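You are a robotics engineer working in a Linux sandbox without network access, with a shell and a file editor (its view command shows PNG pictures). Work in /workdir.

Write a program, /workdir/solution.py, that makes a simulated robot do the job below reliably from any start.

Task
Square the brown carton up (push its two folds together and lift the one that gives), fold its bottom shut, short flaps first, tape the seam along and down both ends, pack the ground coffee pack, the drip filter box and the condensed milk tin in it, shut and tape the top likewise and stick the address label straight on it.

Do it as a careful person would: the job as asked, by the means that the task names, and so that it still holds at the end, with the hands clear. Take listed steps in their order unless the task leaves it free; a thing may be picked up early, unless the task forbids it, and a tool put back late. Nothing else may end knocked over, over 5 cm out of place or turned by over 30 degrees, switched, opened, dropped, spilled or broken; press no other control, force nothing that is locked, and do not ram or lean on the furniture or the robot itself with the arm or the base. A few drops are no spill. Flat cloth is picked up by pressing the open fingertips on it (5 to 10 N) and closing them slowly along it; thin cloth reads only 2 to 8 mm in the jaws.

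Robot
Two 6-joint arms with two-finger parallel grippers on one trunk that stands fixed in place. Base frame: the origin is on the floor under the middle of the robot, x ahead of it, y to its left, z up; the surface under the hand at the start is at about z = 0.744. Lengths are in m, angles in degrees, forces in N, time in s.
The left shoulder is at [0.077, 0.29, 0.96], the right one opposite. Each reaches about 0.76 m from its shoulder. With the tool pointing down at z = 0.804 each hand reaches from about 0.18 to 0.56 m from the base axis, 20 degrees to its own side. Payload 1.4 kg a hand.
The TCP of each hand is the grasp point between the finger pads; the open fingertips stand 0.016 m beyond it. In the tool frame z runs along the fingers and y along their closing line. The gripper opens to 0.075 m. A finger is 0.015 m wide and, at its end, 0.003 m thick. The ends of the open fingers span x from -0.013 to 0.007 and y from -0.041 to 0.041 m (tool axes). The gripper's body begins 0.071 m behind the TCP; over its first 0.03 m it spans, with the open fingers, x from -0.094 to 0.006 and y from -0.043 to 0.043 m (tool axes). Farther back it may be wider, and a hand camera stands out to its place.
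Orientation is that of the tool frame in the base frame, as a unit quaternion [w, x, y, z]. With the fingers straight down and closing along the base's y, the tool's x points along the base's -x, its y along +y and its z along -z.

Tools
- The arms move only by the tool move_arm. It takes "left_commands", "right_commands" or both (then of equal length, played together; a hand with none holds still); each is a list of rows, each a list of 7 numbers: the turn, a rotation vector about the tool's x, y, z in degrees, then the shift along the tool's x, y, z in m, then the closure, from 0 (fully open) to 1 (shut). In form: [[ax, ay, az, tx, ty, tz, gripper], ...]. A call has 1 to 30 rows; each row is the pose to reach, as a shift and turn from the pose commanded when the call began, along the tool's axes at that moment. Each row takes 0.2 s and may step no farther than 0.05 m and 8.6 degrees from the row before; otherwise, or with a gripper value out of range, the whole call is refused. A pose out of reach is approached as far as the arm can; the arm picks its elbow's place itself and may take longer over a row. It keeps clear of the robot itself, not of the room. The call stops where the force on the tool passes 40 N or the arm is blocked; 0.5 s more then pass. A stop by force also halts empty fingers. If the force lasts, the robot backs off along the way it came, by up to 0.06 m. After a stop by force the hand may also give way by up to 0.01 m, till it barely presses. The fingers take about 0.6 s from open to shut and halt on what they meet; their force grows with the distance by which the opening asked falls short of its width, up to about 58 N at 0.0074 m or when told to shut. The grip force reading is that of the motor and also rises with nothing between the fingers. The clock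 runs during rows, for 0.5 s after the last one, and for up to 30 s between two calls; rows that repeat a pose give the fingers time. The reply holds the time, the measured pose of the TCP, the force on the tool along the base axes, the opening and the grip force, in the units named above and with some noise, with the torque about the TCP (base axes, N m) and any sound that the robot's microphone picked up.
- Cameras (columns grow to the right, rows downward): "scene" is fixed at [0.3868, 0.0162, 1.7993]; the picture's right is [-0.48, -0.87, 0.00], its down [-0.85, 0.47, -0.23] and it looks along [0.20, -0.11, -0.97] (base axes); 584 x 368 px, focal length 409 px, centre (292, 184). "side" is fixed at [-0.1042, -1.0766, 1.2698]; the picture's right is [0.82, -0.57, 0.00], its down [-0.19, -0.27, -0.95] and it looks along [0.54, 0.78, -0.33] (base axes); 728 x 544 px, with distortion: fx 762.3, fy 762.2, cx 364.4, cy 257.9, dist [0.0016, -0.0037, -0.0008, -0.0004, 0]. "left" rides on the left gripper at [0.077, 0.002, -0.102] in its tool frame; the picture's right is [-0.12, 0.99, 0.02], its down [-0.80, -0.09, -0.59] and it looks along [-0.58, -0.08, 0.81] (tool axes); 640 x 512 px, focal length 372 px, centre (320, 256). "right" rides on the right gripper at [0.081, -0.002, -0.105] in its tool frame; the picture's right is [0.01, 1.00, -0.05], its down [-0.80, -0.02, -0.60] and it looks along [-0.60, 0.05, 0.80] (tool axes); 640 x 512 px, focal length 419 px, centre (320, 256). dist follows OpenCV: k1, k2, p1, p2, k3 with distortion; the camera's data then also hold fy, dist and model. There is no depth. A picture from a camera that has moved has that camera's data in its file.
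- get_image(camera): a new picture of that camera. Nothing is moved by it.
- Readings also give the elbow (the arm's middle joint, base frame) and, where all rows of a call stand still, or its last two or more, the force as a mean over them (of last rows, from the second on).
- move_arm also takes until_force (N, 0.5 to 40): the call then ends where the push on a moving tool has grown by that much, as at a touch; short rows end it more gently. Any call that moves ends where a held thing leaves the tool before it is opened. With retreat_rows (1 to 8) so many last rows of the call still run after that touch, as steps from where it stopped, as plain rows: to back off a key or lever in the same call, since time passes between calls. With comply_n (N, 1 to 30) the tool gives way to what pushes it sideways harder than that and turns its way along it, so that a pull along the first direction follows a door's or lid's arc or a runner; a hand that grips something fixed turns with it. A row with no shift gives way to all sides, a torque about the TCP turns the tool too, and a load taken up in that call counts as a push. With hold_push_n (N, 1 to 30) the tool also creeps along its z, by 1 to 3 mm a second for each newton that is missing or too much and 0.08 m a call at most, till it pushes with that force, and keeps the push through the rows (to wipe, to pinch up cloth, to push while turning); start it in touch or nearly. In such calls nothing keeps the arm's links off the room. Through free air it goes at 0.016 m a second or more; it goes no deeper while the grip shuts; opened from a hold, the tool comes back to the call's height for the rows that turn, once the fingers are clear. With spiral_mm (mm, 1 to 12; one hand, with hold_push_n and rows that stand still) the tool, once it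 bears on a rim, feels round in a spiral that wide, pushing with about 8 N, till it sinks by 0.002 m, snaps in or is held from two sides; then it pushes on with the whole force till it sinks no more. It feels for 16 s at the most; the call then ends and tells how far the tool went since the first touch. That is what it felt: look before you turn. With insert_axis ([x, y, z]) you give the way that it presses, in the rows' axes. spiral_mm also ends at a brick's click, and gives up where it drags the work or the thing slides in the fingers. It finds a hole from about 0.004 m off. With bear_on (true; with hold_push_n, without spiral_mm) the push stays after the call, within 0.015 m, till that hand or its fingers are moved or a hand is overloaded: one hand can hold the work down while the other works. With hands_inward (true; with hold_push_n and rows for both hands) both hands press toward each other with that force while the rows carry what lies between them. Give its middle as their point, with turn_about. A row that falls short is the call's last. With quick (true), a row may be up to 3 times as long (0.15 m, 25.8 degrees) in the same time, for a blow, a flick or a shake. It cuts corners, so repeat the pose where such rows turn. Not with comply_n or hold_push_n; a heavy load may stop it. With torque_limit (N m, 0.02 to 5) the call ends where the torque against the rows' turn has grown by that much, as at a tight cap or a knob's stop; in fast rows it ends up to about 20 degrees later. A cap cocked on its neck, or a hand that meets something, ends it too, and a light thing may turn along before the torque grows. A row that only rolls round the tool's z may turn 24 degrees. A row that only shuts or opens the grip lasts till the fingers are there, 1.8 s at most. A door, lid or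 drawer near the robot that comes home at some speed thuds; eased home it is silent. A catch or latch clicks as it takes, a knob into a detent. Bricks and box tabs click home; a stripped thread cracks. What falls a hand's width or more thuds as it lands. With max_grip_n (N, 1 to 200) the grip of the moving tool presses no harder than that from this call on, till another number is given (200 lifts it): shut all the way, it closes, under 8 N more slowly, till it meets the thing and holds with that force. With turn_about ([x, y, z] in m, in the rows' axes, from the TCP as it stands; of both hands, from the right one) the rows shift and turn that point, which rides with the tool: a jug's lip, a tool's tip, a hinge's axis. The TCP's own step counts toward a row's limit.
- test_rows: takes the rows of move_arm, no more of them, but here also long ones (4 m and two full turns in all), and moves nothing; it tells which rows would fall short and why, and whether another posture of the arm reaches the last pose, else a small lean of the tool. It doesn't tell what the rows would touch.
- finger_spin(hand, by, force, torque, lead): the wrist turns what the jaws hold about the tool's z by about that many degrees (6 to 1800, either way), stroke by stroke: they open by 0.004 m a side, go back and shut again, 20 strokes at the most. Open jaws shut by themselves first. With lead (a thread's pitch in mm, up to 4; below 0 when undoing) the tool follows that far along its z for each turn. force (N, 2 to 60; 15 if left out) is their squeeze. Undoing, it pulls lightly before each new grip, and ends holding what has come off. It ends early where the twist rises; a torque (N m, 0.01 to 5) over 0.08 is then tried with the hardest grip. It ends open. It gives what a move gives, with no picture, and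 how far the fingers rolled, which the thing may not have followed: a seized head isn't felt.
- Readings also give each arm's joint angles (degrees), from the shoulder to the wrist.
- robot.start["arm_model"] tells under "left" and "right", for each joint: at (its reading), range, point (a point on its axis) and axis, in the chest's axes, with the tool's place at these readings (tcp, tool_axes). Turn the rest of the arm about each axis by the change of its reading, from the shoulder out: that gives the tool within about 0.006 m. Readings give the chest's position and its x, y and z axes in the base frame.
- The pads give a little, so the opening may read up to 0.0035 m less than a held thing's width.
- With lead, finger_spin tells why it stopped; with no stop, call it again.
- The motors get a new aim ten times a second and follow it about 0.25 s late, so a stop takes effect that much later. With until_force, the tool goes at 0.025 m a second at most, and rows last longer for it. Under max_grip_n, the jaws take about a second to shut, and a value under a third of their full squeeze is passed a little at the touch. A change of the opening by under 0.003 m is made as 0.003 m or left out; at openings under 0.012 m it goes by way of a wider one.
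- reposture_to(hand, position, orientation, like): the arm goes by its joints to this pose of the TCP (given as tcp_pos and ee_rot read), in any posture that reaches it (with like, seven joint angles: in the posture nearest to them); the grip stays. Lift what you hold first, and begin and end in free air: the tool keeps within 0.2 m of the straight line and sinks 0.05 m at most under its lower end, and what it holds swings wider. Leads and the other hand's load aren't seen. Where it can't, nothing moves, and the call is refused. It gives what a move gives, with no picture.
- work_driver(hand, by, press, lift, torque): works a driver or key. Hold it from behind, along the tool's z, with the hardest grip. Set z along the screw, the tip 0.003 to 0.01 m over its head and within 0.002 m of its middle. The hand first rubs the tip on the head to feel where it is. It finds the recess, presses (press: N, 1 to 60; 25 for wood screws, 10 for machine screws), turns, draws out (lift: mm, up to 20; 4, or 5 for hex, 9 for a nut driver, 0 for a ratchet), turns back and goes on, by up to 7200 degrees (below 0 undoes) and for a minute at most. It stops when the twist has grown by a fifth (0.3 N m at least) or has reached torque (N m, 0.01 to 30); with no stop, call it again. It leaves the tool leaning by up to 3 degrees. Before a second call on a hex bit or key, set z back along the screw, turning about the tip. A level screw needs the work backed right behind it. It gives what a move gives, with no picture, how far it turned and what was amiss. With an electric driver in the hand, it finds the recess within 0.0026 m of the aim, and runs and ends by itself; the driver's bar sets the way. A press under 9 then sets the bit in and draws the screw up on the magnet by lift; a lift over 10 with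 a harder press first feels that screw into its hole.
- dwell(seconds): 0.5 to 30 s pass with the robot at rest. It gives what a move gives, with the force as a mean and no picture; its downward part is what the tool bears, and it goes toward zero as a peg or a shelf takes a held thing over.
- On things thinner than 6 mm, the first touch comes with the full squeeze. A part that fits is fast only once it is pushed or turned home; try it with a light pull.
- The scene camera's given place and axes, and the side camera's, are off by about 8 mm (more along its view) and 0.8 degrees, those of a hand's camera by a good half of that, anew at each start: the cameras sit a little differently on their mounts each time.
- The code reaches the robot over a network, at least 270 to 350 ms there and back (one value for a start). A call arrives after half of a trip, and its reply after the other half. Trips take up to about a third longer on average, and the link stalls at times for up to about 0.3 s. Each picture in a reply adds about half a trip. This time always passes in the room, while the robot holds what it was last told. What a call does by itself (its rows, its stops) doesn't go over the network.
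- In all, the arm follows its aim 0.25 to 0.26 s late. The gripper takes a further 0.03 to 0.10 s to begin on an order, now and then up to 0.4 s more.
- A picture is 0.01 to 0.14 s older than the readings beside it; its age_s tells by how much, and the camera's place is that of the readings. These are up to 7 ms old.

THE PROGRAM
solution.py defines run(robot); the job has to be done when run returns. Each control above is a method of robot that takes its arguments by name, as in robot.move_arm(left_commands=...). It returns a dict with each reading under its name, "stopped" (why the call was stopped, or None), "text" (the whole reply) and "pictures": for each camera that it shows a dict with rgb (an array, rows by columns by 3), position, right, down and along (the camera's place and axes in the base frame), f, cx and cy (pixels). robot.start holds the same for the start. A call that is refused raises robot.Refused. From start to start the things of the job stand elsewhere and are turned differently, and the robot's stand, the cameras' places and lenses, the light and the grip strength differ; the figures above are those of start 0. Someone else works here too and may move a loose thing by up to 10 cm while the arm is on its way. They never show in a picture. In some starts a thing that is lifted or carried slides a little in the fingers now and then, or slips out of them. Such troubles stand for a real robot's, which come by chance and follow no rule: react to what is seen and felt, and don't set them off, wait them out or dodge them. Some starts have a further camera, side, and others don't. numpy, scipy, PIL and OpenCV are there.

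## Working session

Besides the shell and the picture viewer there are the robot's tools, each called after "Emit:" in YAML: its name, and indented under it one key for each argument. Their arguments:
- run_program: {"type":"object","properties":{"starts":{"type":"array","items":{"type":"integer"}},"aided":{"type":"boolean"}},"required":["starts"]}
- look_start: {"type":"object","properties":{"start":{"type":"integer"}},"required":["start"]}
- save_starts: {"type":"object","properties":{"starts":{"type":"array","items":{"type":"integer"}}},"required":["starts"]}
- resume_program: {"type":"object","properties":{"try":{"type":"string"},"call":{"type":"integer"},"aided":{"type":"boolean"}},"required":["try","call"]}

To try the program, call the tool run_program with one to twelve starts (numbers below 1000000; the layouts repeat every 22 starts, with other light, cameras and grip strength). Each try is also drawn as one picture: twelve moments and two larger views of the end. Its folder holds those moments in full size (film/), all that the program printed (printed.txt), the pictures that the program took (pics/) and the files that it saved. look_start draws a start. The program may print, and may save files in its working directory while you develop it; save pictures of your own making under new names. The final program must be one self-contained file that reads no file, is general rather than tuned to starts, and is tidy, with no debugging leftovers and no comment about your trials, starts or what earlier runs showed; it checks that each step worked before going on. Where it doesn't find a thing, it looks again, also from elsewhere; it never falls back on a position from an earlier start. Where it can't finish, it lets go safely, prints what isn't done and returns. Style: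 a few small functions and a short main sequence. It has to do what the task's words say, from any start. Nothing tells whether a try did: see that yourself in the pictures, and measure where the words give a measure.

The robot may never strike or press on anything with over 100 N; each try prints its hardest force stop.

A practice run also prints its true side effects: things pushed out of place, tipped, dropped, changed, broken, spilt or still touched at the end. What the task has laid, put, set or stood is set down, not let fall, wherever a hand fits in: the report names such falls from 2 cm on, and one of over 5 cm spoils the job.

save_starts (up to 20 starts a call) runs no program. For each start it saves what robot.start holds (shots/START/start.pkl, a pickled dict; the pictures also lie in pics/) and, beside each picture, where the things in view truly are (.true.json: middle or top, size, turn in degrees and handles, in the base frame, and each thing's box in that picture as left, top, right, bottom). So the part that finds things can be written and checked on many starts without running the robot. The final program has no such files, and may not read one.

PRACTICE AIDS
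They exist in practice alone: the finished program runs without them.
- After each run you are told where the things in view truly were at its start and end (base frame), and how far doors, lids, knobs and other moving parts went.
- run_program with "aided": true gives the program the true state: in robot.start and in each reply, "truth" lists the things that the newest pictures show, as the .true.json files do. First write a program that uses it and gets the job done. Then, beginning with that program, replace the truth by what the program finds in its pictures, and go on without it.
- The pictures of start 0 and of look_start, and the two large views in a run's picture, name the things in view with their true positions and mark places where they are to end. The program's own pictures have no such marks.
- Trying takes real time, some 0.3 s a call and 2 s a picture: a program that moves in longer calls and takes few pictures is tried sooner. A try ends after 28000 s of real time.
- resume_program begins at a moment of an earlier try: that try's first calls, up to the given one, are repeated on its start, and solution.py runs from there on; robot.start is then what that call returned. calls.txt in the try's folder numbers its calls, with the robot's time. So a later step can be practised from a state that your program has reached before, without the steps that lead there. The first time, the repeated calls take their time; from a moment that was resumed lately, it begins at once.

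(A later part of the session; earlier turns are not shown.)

```bash
cd /workdir && cat src/h_handling.py src/n_main.py src/l_pack.py
```

```text
# ---------------------------------------------------------------- picking and placing

HOVER = Pose(-0.045 * Z)


def best_of(candidates, *merits):
    """The candidate whose lowest merit is highest, and that merit; cheap merits come first."""
    best, highest = None, -np.inf
    for lowest, candidate in sorted(((merits[0](entry), entry) for entry in candidates), key=lambda pair: -pair[0]):
        for merit in merits[1:]:
            if lowest > highest:
                lowest = min(lowest, merit(candidate))
        if lowest > highest:
            best, highest = candidate, lowest
    return best, highest


def places(xs, ys, z, yaws):
    return [level(x, y, z, yaw) for x in np.arange(*xs) for y in np.arange(*ys) for yaw in range(*yaws)]


def reach_merit(cell, arm, *poses):
    """Above 0 where the arm can take these poses, clear of the trunk and the leaflet; 1 with room to spare."""
    reach = arm.margin(*poses) / 12 - 0.2
    if reach < 0:
        return reach
    return min(reach, clearance(np.concatenate([arm_beads(arm, pose) for pose in poses]), cell.fixtures) / 0.02 - 1.6, 1)


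def grip_merit(cell, arm, pose, obstacles):
    """Above 0 where the open hand can come down to this pose; 1 where it has room and reach to spare."""
    reach = reach_merit(cell, arm, pose, pose @ HOVER)
    return reach if reach < 0 else min(reach, clearance(pose(HAND_POINTS), obstacles) / 0.015 - 0.2)


def pick(cell, arm, name, shape, pose, grip, force):
    """Takes hold of a thing after a last look from close by; returns the thing's pose."""
    arm.fly(arm.eased(pose @ grip + 0.2 * Z), OPEN, arm.eased(pose @ grip @ HOVER + 0.06 * Z))
    shift = arm.settle(pose @ grip @ HOVER)
    picture = cell.look(arm)
    depth = picture.pose.inverse()(pose.p)[2]
    nearer = [thing.corners() for thing in cell.obstacles(name) if picture.pose.inverse()(thing.pose.p)[2] < depth]
    seen, _, quality = match(without([picture], *nearer), shape, [[pose]])
    CLOSE(pose, seen, quality)
    if quality < 0.3 or (seen @ grip).distance(pose @ grip)[0] > 0.02:
        cell.doubt(name, pose)
        seen = pose
    elif seen.distance(pose)[1] > 10:
        seen = pose + ((seen @ grip).p - (pose @ grip).p)
    arm.go(seen @ grip @ Pose(-0.04 * Z) + shift, seen @ grip + shift, speed=0.05)
    arm.jaws(SHUT, max_grip_n=force)
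    expect(0.012 < arm.gap < 0.07, "the grip missed")
    arm.origin = arm.aim
    return seen


def let_go(arm):
    arm.origin, arm.load = None, Arm.load
    if arm.gap > EMPTY:
        arm.jaws(OPEN)
    arm.go(arm.eased(arm.aim @ HOVER), arm.eased(arm.aim @ HOVER + 0.12 * Z))


def lift(arm, rise):
    arm.go(*[arm.eased(arm.aim + share * rise * Z) for share in (0.2, 0.6, 1)], speed=0.1)


def set_down(arm, pose, over):
    """Carries what the arm holds to a tool pose, passing that high over it."""
    lift(arm, max(pose.p[2] + over - arm.aim.p[2], 0))
    arm.fly(arm.eased(pose + over * Z), speed=0.13)
    arm.go(arm.eased(pose + 0.025 * Z), speed=0.1)
    arm.go(pose, speed=0.04)
    let_go(arm)


def retreat(cell):
    """Has the idle hands put back what they hold and rise clear."""
    for arm in cell.idle[::-1] * 2:
        with suppress(Stopped):
            if arm.origin:
                set_down(arm, arm.origin, 0.21)
            elif arm.aim.p[2] < cell.table + 0.26:
                if arm is cell.left and cell.slant["front"] > 50:
                    lift(arm, 0.07)  # straight up, or the rising flaps would take the carton along
                let_go(arm)


def insist(step, cell, *args, tries=7):
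    """Repeats a step till it tells that it is done, drawing back whenever it is stopped."""
    reason = "it did not work"
    for _ in range(tries):
        try:
            if done := step(cell, *args):
                return done
        except Stopped as stop:
            reason = stop
            NOTE("STOPPED", step.__name__, stop)
            retreat(cell)
            if any(arm.origin for arm in cell.idle):
                break
    raise Failed(reason)


def top_grips(thing, leans, offsets=(0,)):
    """Ways to hold a thing by its top, in its own frame, for each lean along and across the jaws."""
    spins = [spin for spin in range(0, 360, 30 if thing.is_round else 90)
             if thing.is_round or thing.half[1 - spin % 180 // 90] < max(0.033, thing.half[:2].min() + 0.002)]
    return [Pose(turn(spin * Z) @ [off, 0, thing.half[2] - 0.007], turn(spin * Z) @ turn(across * X) @ turn(along * Y) @ DOWN)
            for off in offsets for spin in spins for along, across in leans]


def pick_goods(cell, arm, name, grip):
    thing = cell.things[name]
    parts = [(colour, corners - thing.half * Z, weight)
             for colour, corners, weight in goods_shape(GOODS[name].colour)(*2 * thing.half)]
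    cell.park(cell.left if arm is cell.right else cell.right)
    pick(cell, arm, name, lambda: parts, thing.pose, grip, GOODS[name].grip)


def plan_shift(cell, name, wish):
    """An arm, its grip and a free place of high `wish` to which it can bring one of the goods."""
    thing, obstacles = cell.things[name], cell.obstacles(name)
    foot = thing.pose.inverse()(thing.foot())

    def merit(place):
        points = place(foot)
        room = min(cell.inboard(points).min() / 0.035 - 0.2, cell.room(points).min() / 0.03 - 1,
                   clearance(points, obstacles) / 0.02 - 0.5)
        return min(room, wish(place)) if room > 0 else room

    free = places((0.26, 0.7, 0.025), (-0.3, 0.3, 0.025), thing.pose.p[2], (0, 180, 20))
    free = sorted(((merit(place), place) for place in free), key=lambda pair: -pair[0])[:60]
    free += [(merit, place @ level(0, 0, 0, 180)) for merit, place in free]
    leans = [(along, across) for along in (0, 12, -12, 24, -24, 36, -36) for across in (0, 8, -8, 16, -16)]
    best = (0, None, None, None)
    for arm in cell.arms:
        for grip in top_grips(thing, leans, (0, 0.025, -0.025) if thing.half.max() > 0.045 else (0,)):
            upright = grip.R[2, 2] ** 2 * (1 - 2 * abs(grip.R[2, 1])) * (1 - 15 * np.hypot(*grip.p[:2]))
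            first = grip_merit(cell, arm, thing.pose @ grip, obstacles)
            for merit, place in free:
                if min(first, merit) * upright > best[0]:
                    merit = min(first, merit, grip_merit(cell, arm, place @ grip, obstacles)) * upright
                    best = max(best, (merit, arm, grip, place), key=lambda entry: entry[0])
    return best[1:]


def shift_goods(cell, name, wish):
    """Tries to move one of the goods to a place of high `wish`; tells whether there was a way to."""
    arm, grip, place = plan_shift(cell, name, wish)
    if arm:
        pick_goods(cell, arm, name, grip)
        set_down(arm, place @ grip, 0.1)
        cell.things[name].pose = place
    return bool(arm)


def gun_grip(way, lean=22):
    """The hand on the gun's handle, its camera toward the nose (1) or away from it (-1)."""
    return Pose((-0.2 if lean > 15 else -0.208, 0.032, -0.004), axes(turn(-lean * Y) @ -Z, way * X))


GUN_GRIPS = [gun_grip(way, lean) for lean in (22, 10, 34, 0) for way in (1, -1)]


def carrying_grip(cell, gun, goal):
    """The grip that serves best at two poses of the gun, and its merit."""
    return best_of(GUN_GRIPS, lambda grip: min(grip_merit(cell, cell.right, pose @ grip, cell.obstacles("gun")) for pose in (gun, goal)))


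def take_gun(cell, gun, grip):
    """Grips the gun with the right hand; returns the hand's pose in the gun's frame."""
    arm = cell.right
    held = pick(cell, arm, "gun", gun_shape, gun, grip, 200).inverse() @ arm.pose
    held.p[1] = grip.p[1]
    arm.load = (5.6, held.inverse()([-0.1, 0.05, 0]))
    return held


def bring_gun(cell, station):
    """Lays the gun at one of its stations; returns its pose once it is seen to lie there."""
    gun, goal = find_gun(cell), cell.stations[station]
    if GUN.at(gun).pose.is_near(GUN.at(goal).pose, 0.022, 10):
        return gun
    set_down(cell.right, goal @ take_gun(cell, gun, carrying_grip(cell, gun, goal)[0]), 0.06)
    return None


def plan_gun_rest(cell, gun, zones):
    """A place out of the zones, if possible its own, at which the gun can be taken for taping."""
    foot, middle = GUN.foot(), GUN.at(gun).pose
    foot = foot[(foot[:, 0] > -0.17) | (np.abs(foot[:, 1] - 0.032) < 0.02)]

    def room(place):
        points = place(foot)
        metres, degrees = middle.distance(GUN.at(place).pose)
        return min(cell.inboard(points).min() / 0.03, cell.room(points).min() / 0.03 - 0.3,
                   clearance(points, zones + cell.fixtures) / 0.04, 1 if place is gun else 0.8 - metres - degrees / 900)

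    rests = places((0, 0.62, 0.025), (-0.8, -0.38, 0.025), gun.p[2], (-180, 180, 10))
    slack = max(0.7 - carrying_grip(cell, gun, gun)[1], 0)
    return best_of([gun] + [place @ GUN.pose.inverse() for place in rests], room,
                   lambda place: grip_merit(cell, cell.right, place @ GUN_GRIPS[0], cell.fixtures + zones),
                   lambda place: carrying_grip(cell, gun, place)[1] + slack)


# ---------------------------------------------------------------- the job

def clear_away(cell, name, zones):
    """Moves one of the goods out of the zones; tells whether it needs no moving, or cannot be moved."""
    thing = find_goods(cell, name)
    foot = thing.pose.inverse()(thing.foot())
    return clearance(thing.foot(), zones) > 0.008 or not shift_goods(cell, name, lambda place: min(
        clearance(place(foot), zones) / 0.03 - 0.3, 1.3 - 2 * np.linalg.norm(place.p[:2] - [0.4, 0.1])))


def look_around(cell):
    calibrate(cell)
    MARK('cal')
    map_table(cell)
    find_label(cell)
    for name in GOODS:
        find_goods(cell, name)
    find_gun(cell)
    cell.stations["gun home"] = find_gun(cell)  # now with the cameras turned to it
    return True


def make_room(cell):
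    """Clears the middle of the table and slides the flat carton there."""
    zones = plan_stations(cell)
    squaring = [zone.at(level(0.43, -0.13, cell.table, -95)) for zone in (FLAT, SQUARING_HANDS)]
    cell.stations["gun rest"], _ = plan_gun_rest(cell, cell.stations["gun home"], [*zones, *squaring, cell.things["carton"]])
    insist(bring_gun, cell, "gun rest")
    flat, _ = plan_squaring(cell)
    zones += squaring_zones(cell, flat)
    for name in GOODS:
        if clearance(cell.things[name].foot(), zones) < 0.008:
            insist(clear_away, cell, name, zones)
    MARK('cleared')
    return insist(drag_flat, cell, flat)


def make_way(cell):
    """Slides the parcel off the gun's own place; tells whether that is free."""
    shape, home = carton_shape(SHORT, 90, 90), GUN.at(cell.stations["gun home"])
    locate_carton(cell, shape)
    if clearance(cell.things["carton"].foot(), [home]) > 0.03:
        return True
    goal, _ = best_of(places((0.34, 0.48, 0.02), (-0.22, 0, 0.02), cell.table, (-100, -60, 10)),
                      lambda foot: min(clearance(FOOTPRINT.at(foot).foot(), [home, *cell.obstacles("carton")]) / 0.07,
                                       cell.inboard(foot.p) / 0.09, 1.2 - np.linalg.norm((foot.p - cell.carton.p)[:2])),
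                      lambda foot: clasp_merit(cell, foot, (0, 0.08, 0.03, 0)))
    shove(cell, goal, 0, 0.075, shape)
    return False


def job():
    """The steps in their order: what each does, its function and its arguments."""
    return [("finding the things", look_around),
            ("making room", make_room),
            ("squaring the carton up", square_up, cycle((0.0105, 0.009, 0.0115))),
            ("standing it on its top", stand_up, "fold bottom", LONG),
            ("shutting and taping its bottom", shut_and_tape, "bottom", LONG),
            ("laying it down", tip_over),
            ("standing it on its bottom", stand_up, "pack", SHORT),
            *[(f"packing the {name}", pack, name) for name in GOODS],
            ("shutting and taping its top", shut_and_tape, "top", SHORT),
            ("sticking the label on", stick_label),
            ("freeing the tape gun's place", make_way),
            ("putting the tape gun back", bring_gun, "gun home")]


def run(robot):
    cell, steps = Cell(robot), job()
    try:
        while steps:
            _, step, *args = steps[0]
            insist(step, cell, *args)
            del steps[0]
    except (Failed, robot.Refused) as trouble:
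        print(f"Not done: {', '.join(step[0] for step in steps)} ({trouble}).")
        retreat(cell)
    with suppress(Stopped):
        cell.park()


# ---------------------------------------------------------------- packing

FLOOR = 0.0075


def stow(cell, name, grip):
    """Takes one of the goods with the right hand and sets it down in the carton."""
    arm, goods, thing = cell.right, GOODS[name], cell.things[name]
    tilt = turn(goods.lean) @ DOWN
    foot = thing.at(Pose(R=tilt) @ (thing.pose @ grip).inverse()).corners()[:, 2].min()

    def over(share, height):
        """Tool pose this high over the thing's place, and that share of the way to its wall."""
        place = (goods.place * (0.5 + share / 2), share * y, max(FLOOR - foot, goods.lowest) + height - SHORT)
        return arm.eased(cell.carton @ Pose(place, tilt))

    pick_goods(cell, arm, name, grip)
    y = np.sign(goods.lean[0]) * (0.058 - arm.gap / 2)
    lift(arm, 0.21)
    arm.fly(over(0.3, 0.2), speed=0.12)
    expect_unmoved(cell, carton_shape(SHORT))
    arm.go(over(0.3, 0.14), over(0.5, 0.09), over(1, 0.05), speed=0.08)
    arm.go(over(1, 0), speed=0.04)
    SNAP('s')
    expect(arm.gap > 0.03 and arm.pose.p[2] < arm.aim.p[2] + 0.018, f"the {name} did not reach the carton's floor")
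    arm.origin = None
    del cell.things[name]
    arm.jaws(max(1 - (arm.gap + 0.012) / OPENING, OPEN))
    arm.go(over(0.8, 0.045), speed=0.06)
    arm.go(over(0.3, 0.11), over(0.3, 0.18))


def pack(cell, name):
    """Brings one of the goods within the right hand's reach, or into the carton; tells whether it is in."""
    if name not in cell.things:
        return True
    locate_carton(cell, carton_shape(SHORT))
    thing = find_goods(cell, name)
    obstacles, grips = cell.obstacles(name), top_grips(thing, [(0, 0)])

    def best_grip(place):
        return best_of(grips, lambda grip: grip_merit(cell, cell.right, place @ grip, obstacles))

    grip, merit = best_grip(thing.pose)
    if merit > 0:
        stow(cell, name, grip)
    elif not shift_goods(cell, name, lambda place: best_grip(place)[1]):
        raise Failed(f"the {name} cannot be brought within reach")
    return name not in cell.things
```

```bash
cd /workdir && cat src/a_geometry.py src/b_arm.py src/e_things.py src/f_cell.py
```

```text
"""Erects a flat carton, tapes its bottom, packs it, tapes its top and labels it."""
from collections import namedtuple
from contextlib import contextmanager, suppress
from functools import partial
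from itertools import cycle

import cv2
import numpy as np
from scipy import ndimage
from scipy.optimize import least_squares, minimize
from scipy.spatial.transform import Rotation

# ---------------------------------------------------------------- geometry

X, Y, Z = np.eye(3)
DOWN = np.diag([-1.0, 1.0, -1.0])


class Failed(Exception):
    """A step could not be done."""


class Stopped(Failed):
    """A move or a grip did not go as planned; the step may be tried again."""


def expect(condition, trouble):
    if not condition:
        raise Stopped(trouble)


def unit(v):
    return np.asarray(v, float) / np.linalg.norm(v)


def turn(vector):
    """Rotation matrix of a rotation vector in degrees."""
    return cv2.Rodrigues(np.radians(np.asarray(vector, float)))[0]


def turn_of(matrix):
    """Rotation vector, in degrees, of a rotation matrix."""
    return Rotation.from_matrix(matrix).as_rotvec(degrees=True)


def heading(v):
    return np.degrees(np.arctan2(v[1], v[0]))


def wrap(angle, period=360):
    return (angle + period / 2) % period - period / 2


def axes(z, x):
    """Orientation with the given z axis and its x axis as near to x as can be."""
    z = unit(z)
    x = unit(x - z * (z @ x))
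    return np.stack([x, np.cross(z, x), z], 1)


class Pose:
    """A rigid placement; `@` chains placements, a call maps points."""

    def __init__(self, p=(0, 0, 0), R=np.eye(3)):
        self.p, self.R = np.array(p, float), np.array(R, float)

    def __matmul__(self, other):
        return Pose(self(other.p), self.R @ other.R)

    def __call__(self, points):
        return np.asarray(points, float) @ self.R.T + self.p

    def __add__(self, shift):
        return Pose(self.p + shift, self.R)

    def __sub__(self, shift):
        return Pose(self.p - shift, self.R)

    def inverse(self):
        return Pose(-self.p @ self.R, self.R.T)

    def toward(self, other, share):
        return Pose(self.p + share * (other.p - self.p), self.R @ turn(share * turn_of(self.R.T @ other.R)))

    def distance(self, other):
        """Metres and degrees between two poses."""
        return np.linalg.norm(other.p - self.p), np.linalg.norm(turn_of(self.R.T @ other.R))

    def is_near(self, other, metres, degrees):
        return np.less(self.distance(other), (metres, degrees)).all()

    def nudged(self, x):
        """Shifted by x[:3] millimetres and turned by x[3:] degrees along its own axes."""
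        return self @ Pose(x[:3] / 1000, turn(x[3:6]))


def level(x, y, z, yaw):
    return Pose((x, y, z), turn(yaw * Z))


def placing(local, point, R):
    """The pose with orientation R that puts its own point `local` on `point`."""
    return Pose(point - R @ local, R)


def box_corners(x, y, z):
    return np.array([(a, b, c) for a in x for b in y for c in z], float)


def filled(corners, count):
    """Points along all lines between these corners."""
    return np.linspace(corners[:, None], corners, count).reshape(-1, 3)


# ---------------------------------------------------------------- arms

JOINT_LOW = np.array([-148, -88, 27, -88, 2, -118])
JOINT_HIGH = np.array([173, 118, 175, 88, 178, 118])
UPPER_ARM, FOREARM, WRIST = 0.264, np.array([0.245, 0, 0.06]), 0.074
HAND = np.array([0.044, 0, 0.1663])
STIFFNESS = np.array([160, 220, 190, 17, 15, 10])
FRICTION = np.array([0.08, 0.2, 0.2, 0.6, 0.8, 0.85])
OPENING, EMPTY, TIP = 0.075, 0.0008, 0.016
OPEN, SHUT = 0.0, 1.0


class Arm:
    """One arm. Poses are true ones: `error` maps them to and from what the motors read."""

    load = (0.0, np.zeros(3))  # weight of what is held, and its place in the tool's frame
    origin = None  # where it took what it holds
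    busy = False  # whether it holds the carton
    wanted = lead = np.zeros(6)  # the last joint angles asked for, and how far they were led against friction

    def __init__(self, robot, side):
        self.robot, self.side = robot, side
        self.sign = 1 if side == "right" else -1
        self.shoulder = np.array([0.06, -0.3 * self.sign, 0.96])
        self.error = np.zeros(17)  # joint offsets 6, sag 2, shift 3, camera mount 6
        self.note(robot.start)
        self.command = self.aim = self.reading
        self.home = self.joints(self.reading)
        self.grip = OPEN
        self.mount = self.reading.inverse() @ Picture(robot.start["pictures"][side]).pose

    def note(self, reply):
        w, *xyz = reply[self.side + "_ee_rot"]
        self.reading = Pose(reply[self.side + "_tcp_pos"], Rotation.from_quat([*xyz, w]).as_matrix())
        self.force = np.array(reply[self.side + "_wrist_force"])
        self.posture = reply.get(self.side + "_joint angles")
        self.gap = reply[self.side + "_finger_gap"]

    def chain(self, q):
        """Tool pose, joint places and joint axes at joint angles q."""
        s = self.sign
        R = turn(s * q[0] * Z)
        across, shoulder = R[:, 1], self.shoulder + 0.02 * R[:, 0]
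        R = R @ turn(q[1] * Y)
        elbow = shoulder + UPPER_ARM * R[:, 2]
        R = R @ turn((q[2] - 90) * Y)
        pitch = elbow + R @ FOREARM
        R = R @ turn(q[3] * Y)
        wrist, yaw_axis = pitch + WRIST * R[:, 0], -s * R[:, 2]
        R = R @ turn(s * (90 - q[4]) * Z) @ turn(s * q[5] * X) @ turn(90 * Y)
        return (Pose(wrist + R @ HAND, R), np.array([self.shoulder, shoulder, elbow, pitch, wrist, wrist]),
                np.array([s * Z, across, across, across, yaw_axis, s * R[:, 2]]))

    def joints(self, pose):
        """Joint angles for a tool pose; beyond reach they leave their ranges."""
        wrist = pose(-HAND) - self.shoulder
        swing = heading(wrist)
        M = turn(-swing * Z) @ pose.R @ turn(-90 * Y)
        pitch = np.arctan2(-M[2, 0], M[0, 0])
        out, up = np.hypot(*wrist[:2]) - 0.02 - WRIST * np.cos(pitch), wrist[2] + WRIST * np.sin(pitch)
        fore = np.linalg.norm(FOREARM)
        cosine = (out ** 2 + up ** 2 - UPPER_ARM ** 2 - fore ** 2) / (2 * UPPER_ARM * fore)
        bend = np.arccos(np.clip(cosine, -1, 1)) - max(cosine - 1, 0)
        lean = np.arctan2(out, up) - np.arctan2(fore * np.sin(bend), UPPER_ARM + fore * np.cos(bend))
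        elbow = bend + np.arctan2(FOREARM[2], FOREARM[0])
        return np.degrees([np.radians(self.sign * swing), lean, elbow, pitch + np.pi / 2 - lean - elbow,
                           np.pi / 2 - self.sign * np.arcsin(np.clip(M[1, 0], -1, 1)),
                           self.sign * np.arctan2(-M[1, 2], M[1, 1])])

    def true_pose(self, q):
        """Where the tool is when the motors read q."""
        pose, places, directions = self.chain(q)
        centres = np.array([(places[1] + places[2]) / 2, (places[2] + places[3]) / 2,
                            places[4] - 0.05 * self.sign * directions[4], places[4] + 0.066 * pose.R[:, 2]])
        borne = np.triu(np.ones((4, 4))) * [14.4, 9.6, 4.6, 8.8]
        levers = borne @ centres - borne.sum(1)[:, None] * places[1:5]
        torques = levers[:, 0] * directions[1:5, 1] - levers[:, 1] * directions[1:5, 0]
        bent = q + self.error[:6] + np.r_[0, self.error[6:8].repeat(2) * torques, 0]
        shift = self.error[8:11] / 1000
        jacobian = np.r_[np.cross(directions, pose.p - places).T, directions.T]
        effort = np.degrees(np.linalg.norm(np.linalg.solve(jacobian + 1e-9 * np.eye(6), np.r_[shift, 0, 0, 0])))
        return self.chain(bent)[0] + shift * (14 / max(effort, 14)) ** 2

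    def solve(self, pose):
        """Motor angles that bring the tool to a true pose; beyond reach, its place counts more than its turn."""
        def misfit(q):
            reached = self.true_pose(q)
            return np.r_[1000 * (reached(TIP * Z) - pose(TIP * Z)), turn_of(pose.R.T @ reached.R) / 2]

        wanted = self.joints(pose)
        q = wanted.clip(JOINT_LOW, JOINT_HIGH)
        for _ in range(4):
            q = np.clip(q + wanted - self.joints(self.true_pose(q)), JOINT_LOW, JOINT_HIGH)
        if np.abs(misfit(q)).max() > 0.7:
            q = least_squares(misfit, q, bounds=(JOINT_LOW, JOINT_HIGH), method="dogbox", max_nfev=8).x
        return q

    def margin(self, *poses):
        """Degrees left, over these poses, to the nearest joint limit."""
        q = np.array([self.joints(pose - self.error[8:11] / 1000) for pose in poses]) - self.error[:6]
        return min((q - JOINT_LOW).min(), (JOINT_HIGH - q).min())

    def eased(self, pose):
        """The pose, leant away from the shoulder as far as is needed to reach it."""
        hinge = np.cross(unit((pose.p - self.shoulder) * [1, 1, 0]), Z)
        return max((Pose(pose.p, turn(lean * hinge) @ pose.R) for lean in range(0, 50, 3)),
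                   key=lambda leant: min(self.margin(leant), 6))

    @property
    def pose(self):
        return self.true_pose(self.joints(self.reading))

    def swing(self, q, count=5):
        """Poses along a straight line in joint space from the present aim to q."""
        start = self.joints(self.command)
        return [self.true_pose(start + (q - start) * (k + 1) / count) for k in range(count)]

    def facing(self, point):
        """Joint angles, with the hand drawn back, at which its camera sees a point."""
        off = point - self.shoulder
        slope = np.degrees(np.arctan2(np.hypot(*off[:2]) - 0.05, 0.21 - off[2]))
        swing = np.clip(self.sign * heading(off), -70 if self.sign > 0 else 2, 45)
        return np.array([swing, -32, 106, np.clip(126 - slope, 55, 84), 90, 0])

    def camera_pose(self, picture):
        """True pose of the hand camera that took this picture."""
        q = self.joints(picture.told @ self.mount.inverse())
        return (self.true_pose(q) @ self.mount).nudged(self.error[11:])

    def look(self):
        picture = Picture(self.robot.get_image(camera=self.side)["pictures"][self.side])
        picture.pose = self.camera_pose(picture)
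        return picture

    def go(self, *steps, **options):
        move({self: steps}, **options)

    def fly(self, pose, *steps, **options):
        fly({self: (pose, *steps)}, **options)

    def jaws(self, closure, **options):
        """Shuts or opens the fingers and waits till they have come to rest."""
        self.go(closure, closure, **options)
        for _ in range(4):
            before = self.gap
            if abs(before - OPENING * (1 - closure)) < 0.004:
                break
            self.go(closure)
            if abs(self.gap - before) < 0.0015:
                break

    def bend(self, q, force, point):
        """Degrees that the soft joints have to be led by to press with a force at a point of the tool."""
        pose, places, directions = self.chain(q)
        return np.degrees(np.cross(directions, pose(point) - places) @ force / STIFFNESS)

    def pressing(self, pose, force, point=TIP * Z):
        """The aim that presses with this force when the tool is held at `pose`."""
        q = self.solve(pose)
        return self.true_pose(q + self.bend(q, force, point))

    def order(self, pose):
        """The pose to command next for a true one, the load and the joints' friction allowed for."""
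        q = self.solve(pose)
        self.wanted, self.lead = q, np.clip(self.lead + 2 * (q - self.wanted), -FRICTION, FRICTION)
        weight, point = self.load
        return self.chain(np.clip(q + self.lead + self.bend(q, weight * Z, point), JOINT_LOW, JOINT_HIGH))[0]

    def resync(self):
        """In free air: makes the robot's commanded pose agree with ours again after stops have shifted it."""
        off = self.joints(self.reading) - self.wanted
        if (np.abs(off) > 0.5 + 1.3 * FRICTION + 0.1 * self.load[0]).any():
            *xyz, w = Rotation.from_matrix(self.command.R).as_quat().tolist()
            with suppress(self.robot.Refused):
                self.note(self.robot.reposture_to(hand=self.side, position=self.command.p.tolist(),
                                                  orientation=[w, *xyz], like=self.posture))

    def settle(self, pose):
        """Goes to a pose in free air and returns the shift that makes up for the joints falling short of it."""
        shift = np.zeros(3)
        for _ in range(3):
            self.go(pose + shift, self.grip)
            short = pose.p - self.pose.p
            if not 0.002 < np.linalg.norm(short) < 0.02:
                break
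            shift += 0.7 * short
        return shift


def plan_rows(ways, speed, spin):
    """Splits the arms' steps (poses, or closures of the grip) into rows of equal number."""
    now = {arm: (arm.aim, arm.grip) for arm in ways}
    rows = []
    for index in range(max(map(len, ways.values()))):
        goal, count = dict(now), 1
        for arm, steps in ways.items():
            step = steps[index] if index < len(steps) else now[arm][0]
            if isinstance(step, Pose):
                goal[arm] = (step, now[arm][1])
                metres, degrees = now[arm][0].distance(step)
                count = max(count, int(np.ceil(max(metres / speed, degrees / spin) / 0.2 - 1e-6)))
            else:
                goal[arm] = (now[arm][0], step)
        rows += [{arm: (now[arm][0].toward(goal[arm][0], (k + 1) / count), goal[arm][1]) for arm in ways}
                 for k in range(count)]
        now = goal
    return rows


def move(ways, speed=0.18, spin=36, **options):
    """Moves arms through their steps together."""
    rows = plan_rows(ways, speed, spin)
    for first in range(0, len(rows), 30):
        batch, commands, ends = rows[first:first + 30], {}, {}
        for arm in ways:
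            commands[arm.side + "_commands"], ends[arm] = [], arm.command
            for row in batch:
                wanted = arm.order(row[arm][0])
                metres, degrees = ends[arm].distance(wanted)
                ends[arm] = ends[arm].toward(wanted, 1 / max(1, metres / 0.049, degrees / 8.4))
                step = arm.command.inverse() @ ends[arm]
                commands[arm.side + "_commands"].append(np.r_[turn_of(step.R), step.p, row[arm][1]].tolist())
        reply = arm.robot.move_arm(**commands, **options)
        short = "out of reach" in reply["text"]
        for arm in arm.pair:
            arm.note(reply)
            if arm in ways:
                arm.command, (arm.aim, arm.grip) = ends[arm], batch[-1][arm]
            if reply["stopped"] or short and arm in ways:
                arm.command, arm.aim = arm.reading, arm.pose
            if arm in ways and "left the tool" in reply["text"]:
                arm.origin, arm.load = None, Arm.load
        expect(not reply["stopped"] and not short, reply["stopped"] or "a pose was out of reach")


def fly(ways, **options):
    """Like move, but each arm goes to its first pose, in free air, by the shortest way of its joints."""
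    move({arm: [*arm.swing(arm.solve(steps[0]))[:-1], *steps] for arm, steps in ways.items()}, **options)
    for arm in ways:
        arm.resync()


# ---------------------------------------------------------------- things and the room between them

class Thing:
    """A box, or an upright cylinder, about the origin of its pose."""

    def __init__(self, pose, size, is_round=False):
        self.pose, self.half, self.is_round = pose, np.array(size) / 2, is_round

    def at(self, frame):
        return Thing(frame @ self.pose, 2 * self.half, self.is_round)

    def corners(self):
        return self.pose(box_corners(*np.outer(self.half, (-1, 1))))

    def foot(self):
        """Points all over its underside."""
        x, y = (np.linspace(-half, half, int(half / 0.016) + 2) for half in self.half[:2])
        return self.pose(np.stack(np.meshgrid(x, y, -self.half[2]), -1).reshape(-1, 3))

    def distances(self, points):
        off = np.abs(self.pose.inverse()(points))
        if self.is_round:
            off = np.linalg.norm(off[..., :2], axis=-1, keepdims=True) * X + off * Z
        return np.linalg.norm(np.maximum(off - self.half, 0), axis=-1)


def clearance(points, things, each=False):
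    distances = np.min([thing.distances(points) for thing in things], 0)
    return distances if each else distances.min()


FLAP, LONG, SHORT = 0.076, 0.179, 0.105  # a flap; the height of the carton's opening with its other end open, and shut
# Besides looks: the grip in N, the hand's place along the carton, its lean (about the carton's x and y),
# and the height over the table below which its wrist or camera would meet the flaps.
Goods = namedtuple("Goods", "colour size grip place lean lowest")
GOODS = {"ground coffee pack": Goods("brown", (0.115, 0.054, 0.046), 15, 0.005, (18, 0, 0), 0.04),
         "drip filter box": Goods("yellow", (0.059, 0.059, 0.066), 10, -0.062, (-13, 2, 0), 0.076),
         "condensed milk tin": Goods("blue", (0.057, 0.057, 0.06), 25, 0.012, (-13, -4, 0), 0.066)}
TRUNK = Thing(Pose((0, 0, 0.88)), (0.3, 0.84, 0.06))
WALL = Thing(Pose((0.2, 0.25, 0.5)), (2, 0.5, 2))
GUN = Thing(Pose((-0.141, 0.05, 0)), (0.307, 0.125, 0.058))
FEEDER = Thing(Pose((0, 0.014, -0.0375)), (0.12, 0.142, 0.075))
LEAFLET = Thing(Pose((0.067, 0, 0.132), turn(27 * Y)), (0.03, 0.45, 0.33))
FLAT = Thing(Pose((0.0755, 0, 0.0065)), (0.373, 0.254, 0.013))
HAND_POINTS = np.concatenate([filled(part, 7) for part in hand_solids(Pose(), OPENING)])
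HAND_POINTS = HAND_POINTS[np.unique(HAND_POINTS // 0.012, axis=0, return_index=True)[1]]


# ---------------------------------------------------------------- the workplace

MAP_STEP = 0.006
PARK = {"left": np.array([2, -35, 100, 80, 90, 0.0]), "right": np.array([-20, -35, 100, 80, 90, 0.0])}


class Cell:
    """The robot and what it knows of its workplace."""

    def __init__(self, robot):
        self.robot = robot
        self.arms = self.left, self.right = Arm(robot, "left"), Arm(robot, "right")
        self.left.pair = self.right.pair = self.arms
        self.scene_error = np.zeros(6)
        self.random = np.random.default_rng(0)  # for places to look from
        self.table = 0.74
        self.carton = None
        self.tones = {}  # by camera
        self.pictures = []  # of the last survey
        self.things = {}  # what stands on the table, by name
        self.fixtures = [TRUNK]  # what the arms themselves have to keep clear of
        self.edge = self.free = None  # the table's front edge, and the distance to what else lies on it
        self.missed = Pose()  # where a close look last failed to show a thing
        self.stations = {}  # where the carton and the gun are to be, by step
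        self.slant = {"front": 0, "back": 0}  # how far the long flaps lean in when let go

    @property
    def idle(self):
        return [arm for arm in self.arms if not arm.busy]

    def park(self, *arms):
        move({arm: arm.swing(PARK[arm.side]) for arm in arms or self.arms})
        for arm in arms or self.arms:
            arm.resync()

    def look(self, arm=None):
        """A picture from an arm's camera, or else from the scene camera, with the arms masked."""
        if arm:
            picture = arm.look()
            solids = arm_solids(arm)[:3] + arm_solids(self.left if arm is self.right else self.right)
        else:
            picture = Picture(self.robot.get_image(camera="scene")["pictures"]["scene"])
            picture.pose = picture.told.nudged(self.scene_error)
            solids = arm_solids(self.left) + arm_solids(self.right)
        picture.hidden = picture.cover([*solids, TRUNK.corners()], 3)
        picture.shades -= self.tones.get(arm, 0)
        return picture

    def survey(self, point):
        """Pictures of a place from the scene camera and from the idle hands, drawn back."""
        move({arm: [*arm.swing(arm.facing(point)), OPEN] for arm in self.idle})
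        self.pictures = [self.look(arm) for arm in (None, *self.idle)]
        return self.pictures

    def doubt(self, name, pose):
        """A last look has not shown a thing at its pose: stops, unless it was found there anew after such a look."""
        missed, self.missed = self.missed, pose
        expect(missed.distance(pose)[0] < 0.01, f"the {name} has been moved")

    def room(self, points):
        """How far points are from the loose things that are no part of the job."""
        cells = np.moveaxis((points - ground_grid(0, 1)[0, 0])[..., :2] / MAP_STEP, -1, 0)
        return ndimage.map_coordinates(self.free, cells, order=1)

    def inboard(self, points):
        """How far points are inside the table's front edge."""
        return self.edge.inverse()(points)[..., 0]

    def obstacles(self, *but):
        return self.fixtures + [thing for name, thing in self.things.items() if name not in but]


@contextmanager
def holding(arm):
    """Meanwhile the arm is left where it is, on the carton."""
    arm.busy = True
    try:
        yield
    finally:
        arm.busy = False


def calibrate(cell):
    """Finds the flat carton and, with it as a target, the errors of the arms and cameras."""
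    cell.left.error, cell.right.error = np.zeros((2, 17))
    cell.tones = {}
    cell.park()
    scene = cell.look()
    carton = find_flat(scene, cell.table)
    scene_matches = match_flat(scene, carton, (6, 4, 3), (15, 1))
    views, tips = {}, {}
    for arm in cell.arms:
        pictures = []
        for q in [arm.facing(carton.p), *viewpoints(arm, carton, 9, cell.random), arm.facing(carton.p + 0.2 * arm.sign * -Y)]:
            with suppress(Stopped):
                arm.go(*arm.swing(q), OPEN, OPEN)
            pictures.append(cell.look(arm))
        cell.park(arm)
        tips[arm] = find_fingertips(arm, pictures)
        for picture in pictures:
            picture.hidden = cv2.dilate(picture.hidden, np.ones((31, 31)))
        matched = [(picture, match_flat(picture, carton, (70, 45, 25, 12, 6, 4, 3), (20, 4))) for picture in pictures]
        views[arm] = [view for view in matched if len(view[1][0]) > 45]
        expect(len(views[arm]) > 3, "the hand cameras did not make out the carton")
    cell.carton, cell.scene_error = fit_errors(cell.arms, views, tips, (scene, scene_matches), carton)
    cell.table = cell.carton.p[2]
    cell.tones = {arm: tone_of([picture for picture, _ in views[arm]], cell.carton) for arm in cell.arms}
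    cell.tones[None] = tone_of([scene], cell.carton)
    cell.things["carton"] = FLAT.at(cell.carton)


def front_edge(pictures, middle):
    """The line, as a pose with x inward, along which the dark floor gives way to the lighter, bluer table."""
    tabletops = [np.where((np.abs(picture.shades[..., 0]) > 0.25) | (picture.hidden > 0), np.nan,
                          picture.shades[..., 2].clip(-0.6, 0.2) - 2 * picture.shades[..., 0]) for picture in pictures]
    grid, best = np.mgrid[-0.36:-0.05:0.005, -0.6:0.6:0.01, 0:1].T[0], (-np.inf,)
    for yaw in range(-60, 61):
        frame = level(*middle, yaw)
        views = np.concatenate([picture.sample(top, frame(grid)) for picture, top in zip(pictures, tabletops)])
        steps = np.nansum((views[:, 4:] - views[:, :-4]).clip(-0.3, 0.3), 0)
        best = max(best, (steps.max(), yaw, grid[0, steps.argmax() + 3, 0]))
    return level(*middle, best[1]) @ Pose(best[2] * X)


def side_wall(pictures, edge):
    """The wall at the table's left end, where the table gives way to a warmer grey."""
    grid = np.mgrid[0.02:0.5:0.01, 0.46:0.86:0.01, 0:1].T[0]
    warmth = np.nanmedian(np.hstack([picture.sample(np.where(picture.hidden, np.nan, picture.shades[..., 0]), edge(grid))
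                                     for picture in pictures]), 1)
    return WALL.at(edge @ Pose(grid[np.nan_to_num(warmth[4:] - warmth[:-4]).argmax() + 1, 0, 1] * Y))


def map_table(cell):
    """Finds the table's front edge, the wall, the leaflet and the loose things that have to be kept clear of."""
    grid = ground_grid(cell.table, MAP_STEP)
    pictures = cell.survey(np.array([0.35, -0.6, cell.table])) + cell.survey(np.array([0.45, 0.13, cell.table]))[1:]
    views = [picture.sample(np.where(picture.hidden[..., None], np.nan, picture.shades), grid) for picture in pictures]
    warm, lime, _ = np.where(np.isnan(views[0]), views[2], views[0]).transpose(2, 0, 1)
    coloured = (grid[..., 1] < -0.4) & ((warm > 0.6) & (lime > 0.12) | (warm < -0.22))
    cell.free = ndimage.distance_transform_edt(~ndimage.binary_opening(coloured, np.ones((4, 4)))) * MAP_STEP
    cell.edge = front_edge(pictures, cell.carton(FLAT_MIDDLE * X))
    cell.fixtures = [TRUNK, side_wall(pictures, cell.edge)]
    leaflet, _, quality = match(pictures, leaflet_shape, [[cell.edge @ place for place in places((0.3, 0.55, 0.05), (-0.4, 0.4, 0.05), 0, (0, 1))]])
    SEEN("leaflet", leaflet @ Pose(0.0965 * X), (), quality)
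    if quality > 0.2:
        cell.fixtures.append(LEAFLET.at(leaflet))
```

```bash
cd /workdir; ls runs | tail -30; ls dev
```

```text
085_start142
085_start143
085_start145
085_start146
085_start147
085_start148
085_start149
085_start150
085_start159
085_start167
086_start101
086_start123
086_start13
086_start136
086_start145
086_start167
086_start35
086_start57
087_start100
087_start101
087_start123
087_start13
087_start142
087_start143
087_start145
087_start167
087_start3
087_start35
087_start57
087_start89
__pycache__
b.sh
b1.py
b2.py
b3.py
b4.py
b5.py
b6.py
cal.pkl
cal1.py
cal1b.py
cal2.pkl
cal2.py
cal2_a.pkl
cal2b.py
cal3.py
cal4.py
cal5.py
cal6.py
cal7.py
cal_a.pkl
dry.py
dry2.py
e1.py
ed.py
exp.py
final.py
final_084.py
g1.py
g13.py
g2.py
harness.py
lay.pkl
lb.py
lc.py
ld.py
lg.sh
lib.py
lk.py
m13.py
m14.py
mont.py
ov.py
p1.py
p2.py
p3.py
p4.py
p5.py
r1.py
r2.py
reg.py
reg2.py
reg3.py
ro.py
s1.py
s13.py
s2.py
s20.py
s21.py
s22.py
s23.py
s24.py
s25.py
s26.py
s27.py
s3.py
s4.py
s5.py
s6.py
s7.py
s8.py
s9.py
show.sh
sol.py
sq.py
sq2.py
src_082
src_086
st1.py
stub.py
sum.sh
t1.py
t2.py
t3.py
t4.py
t5.py
t6.py
t7.py
tips.py
tk.py
top.py
tr.py
util.py
wall.py
```

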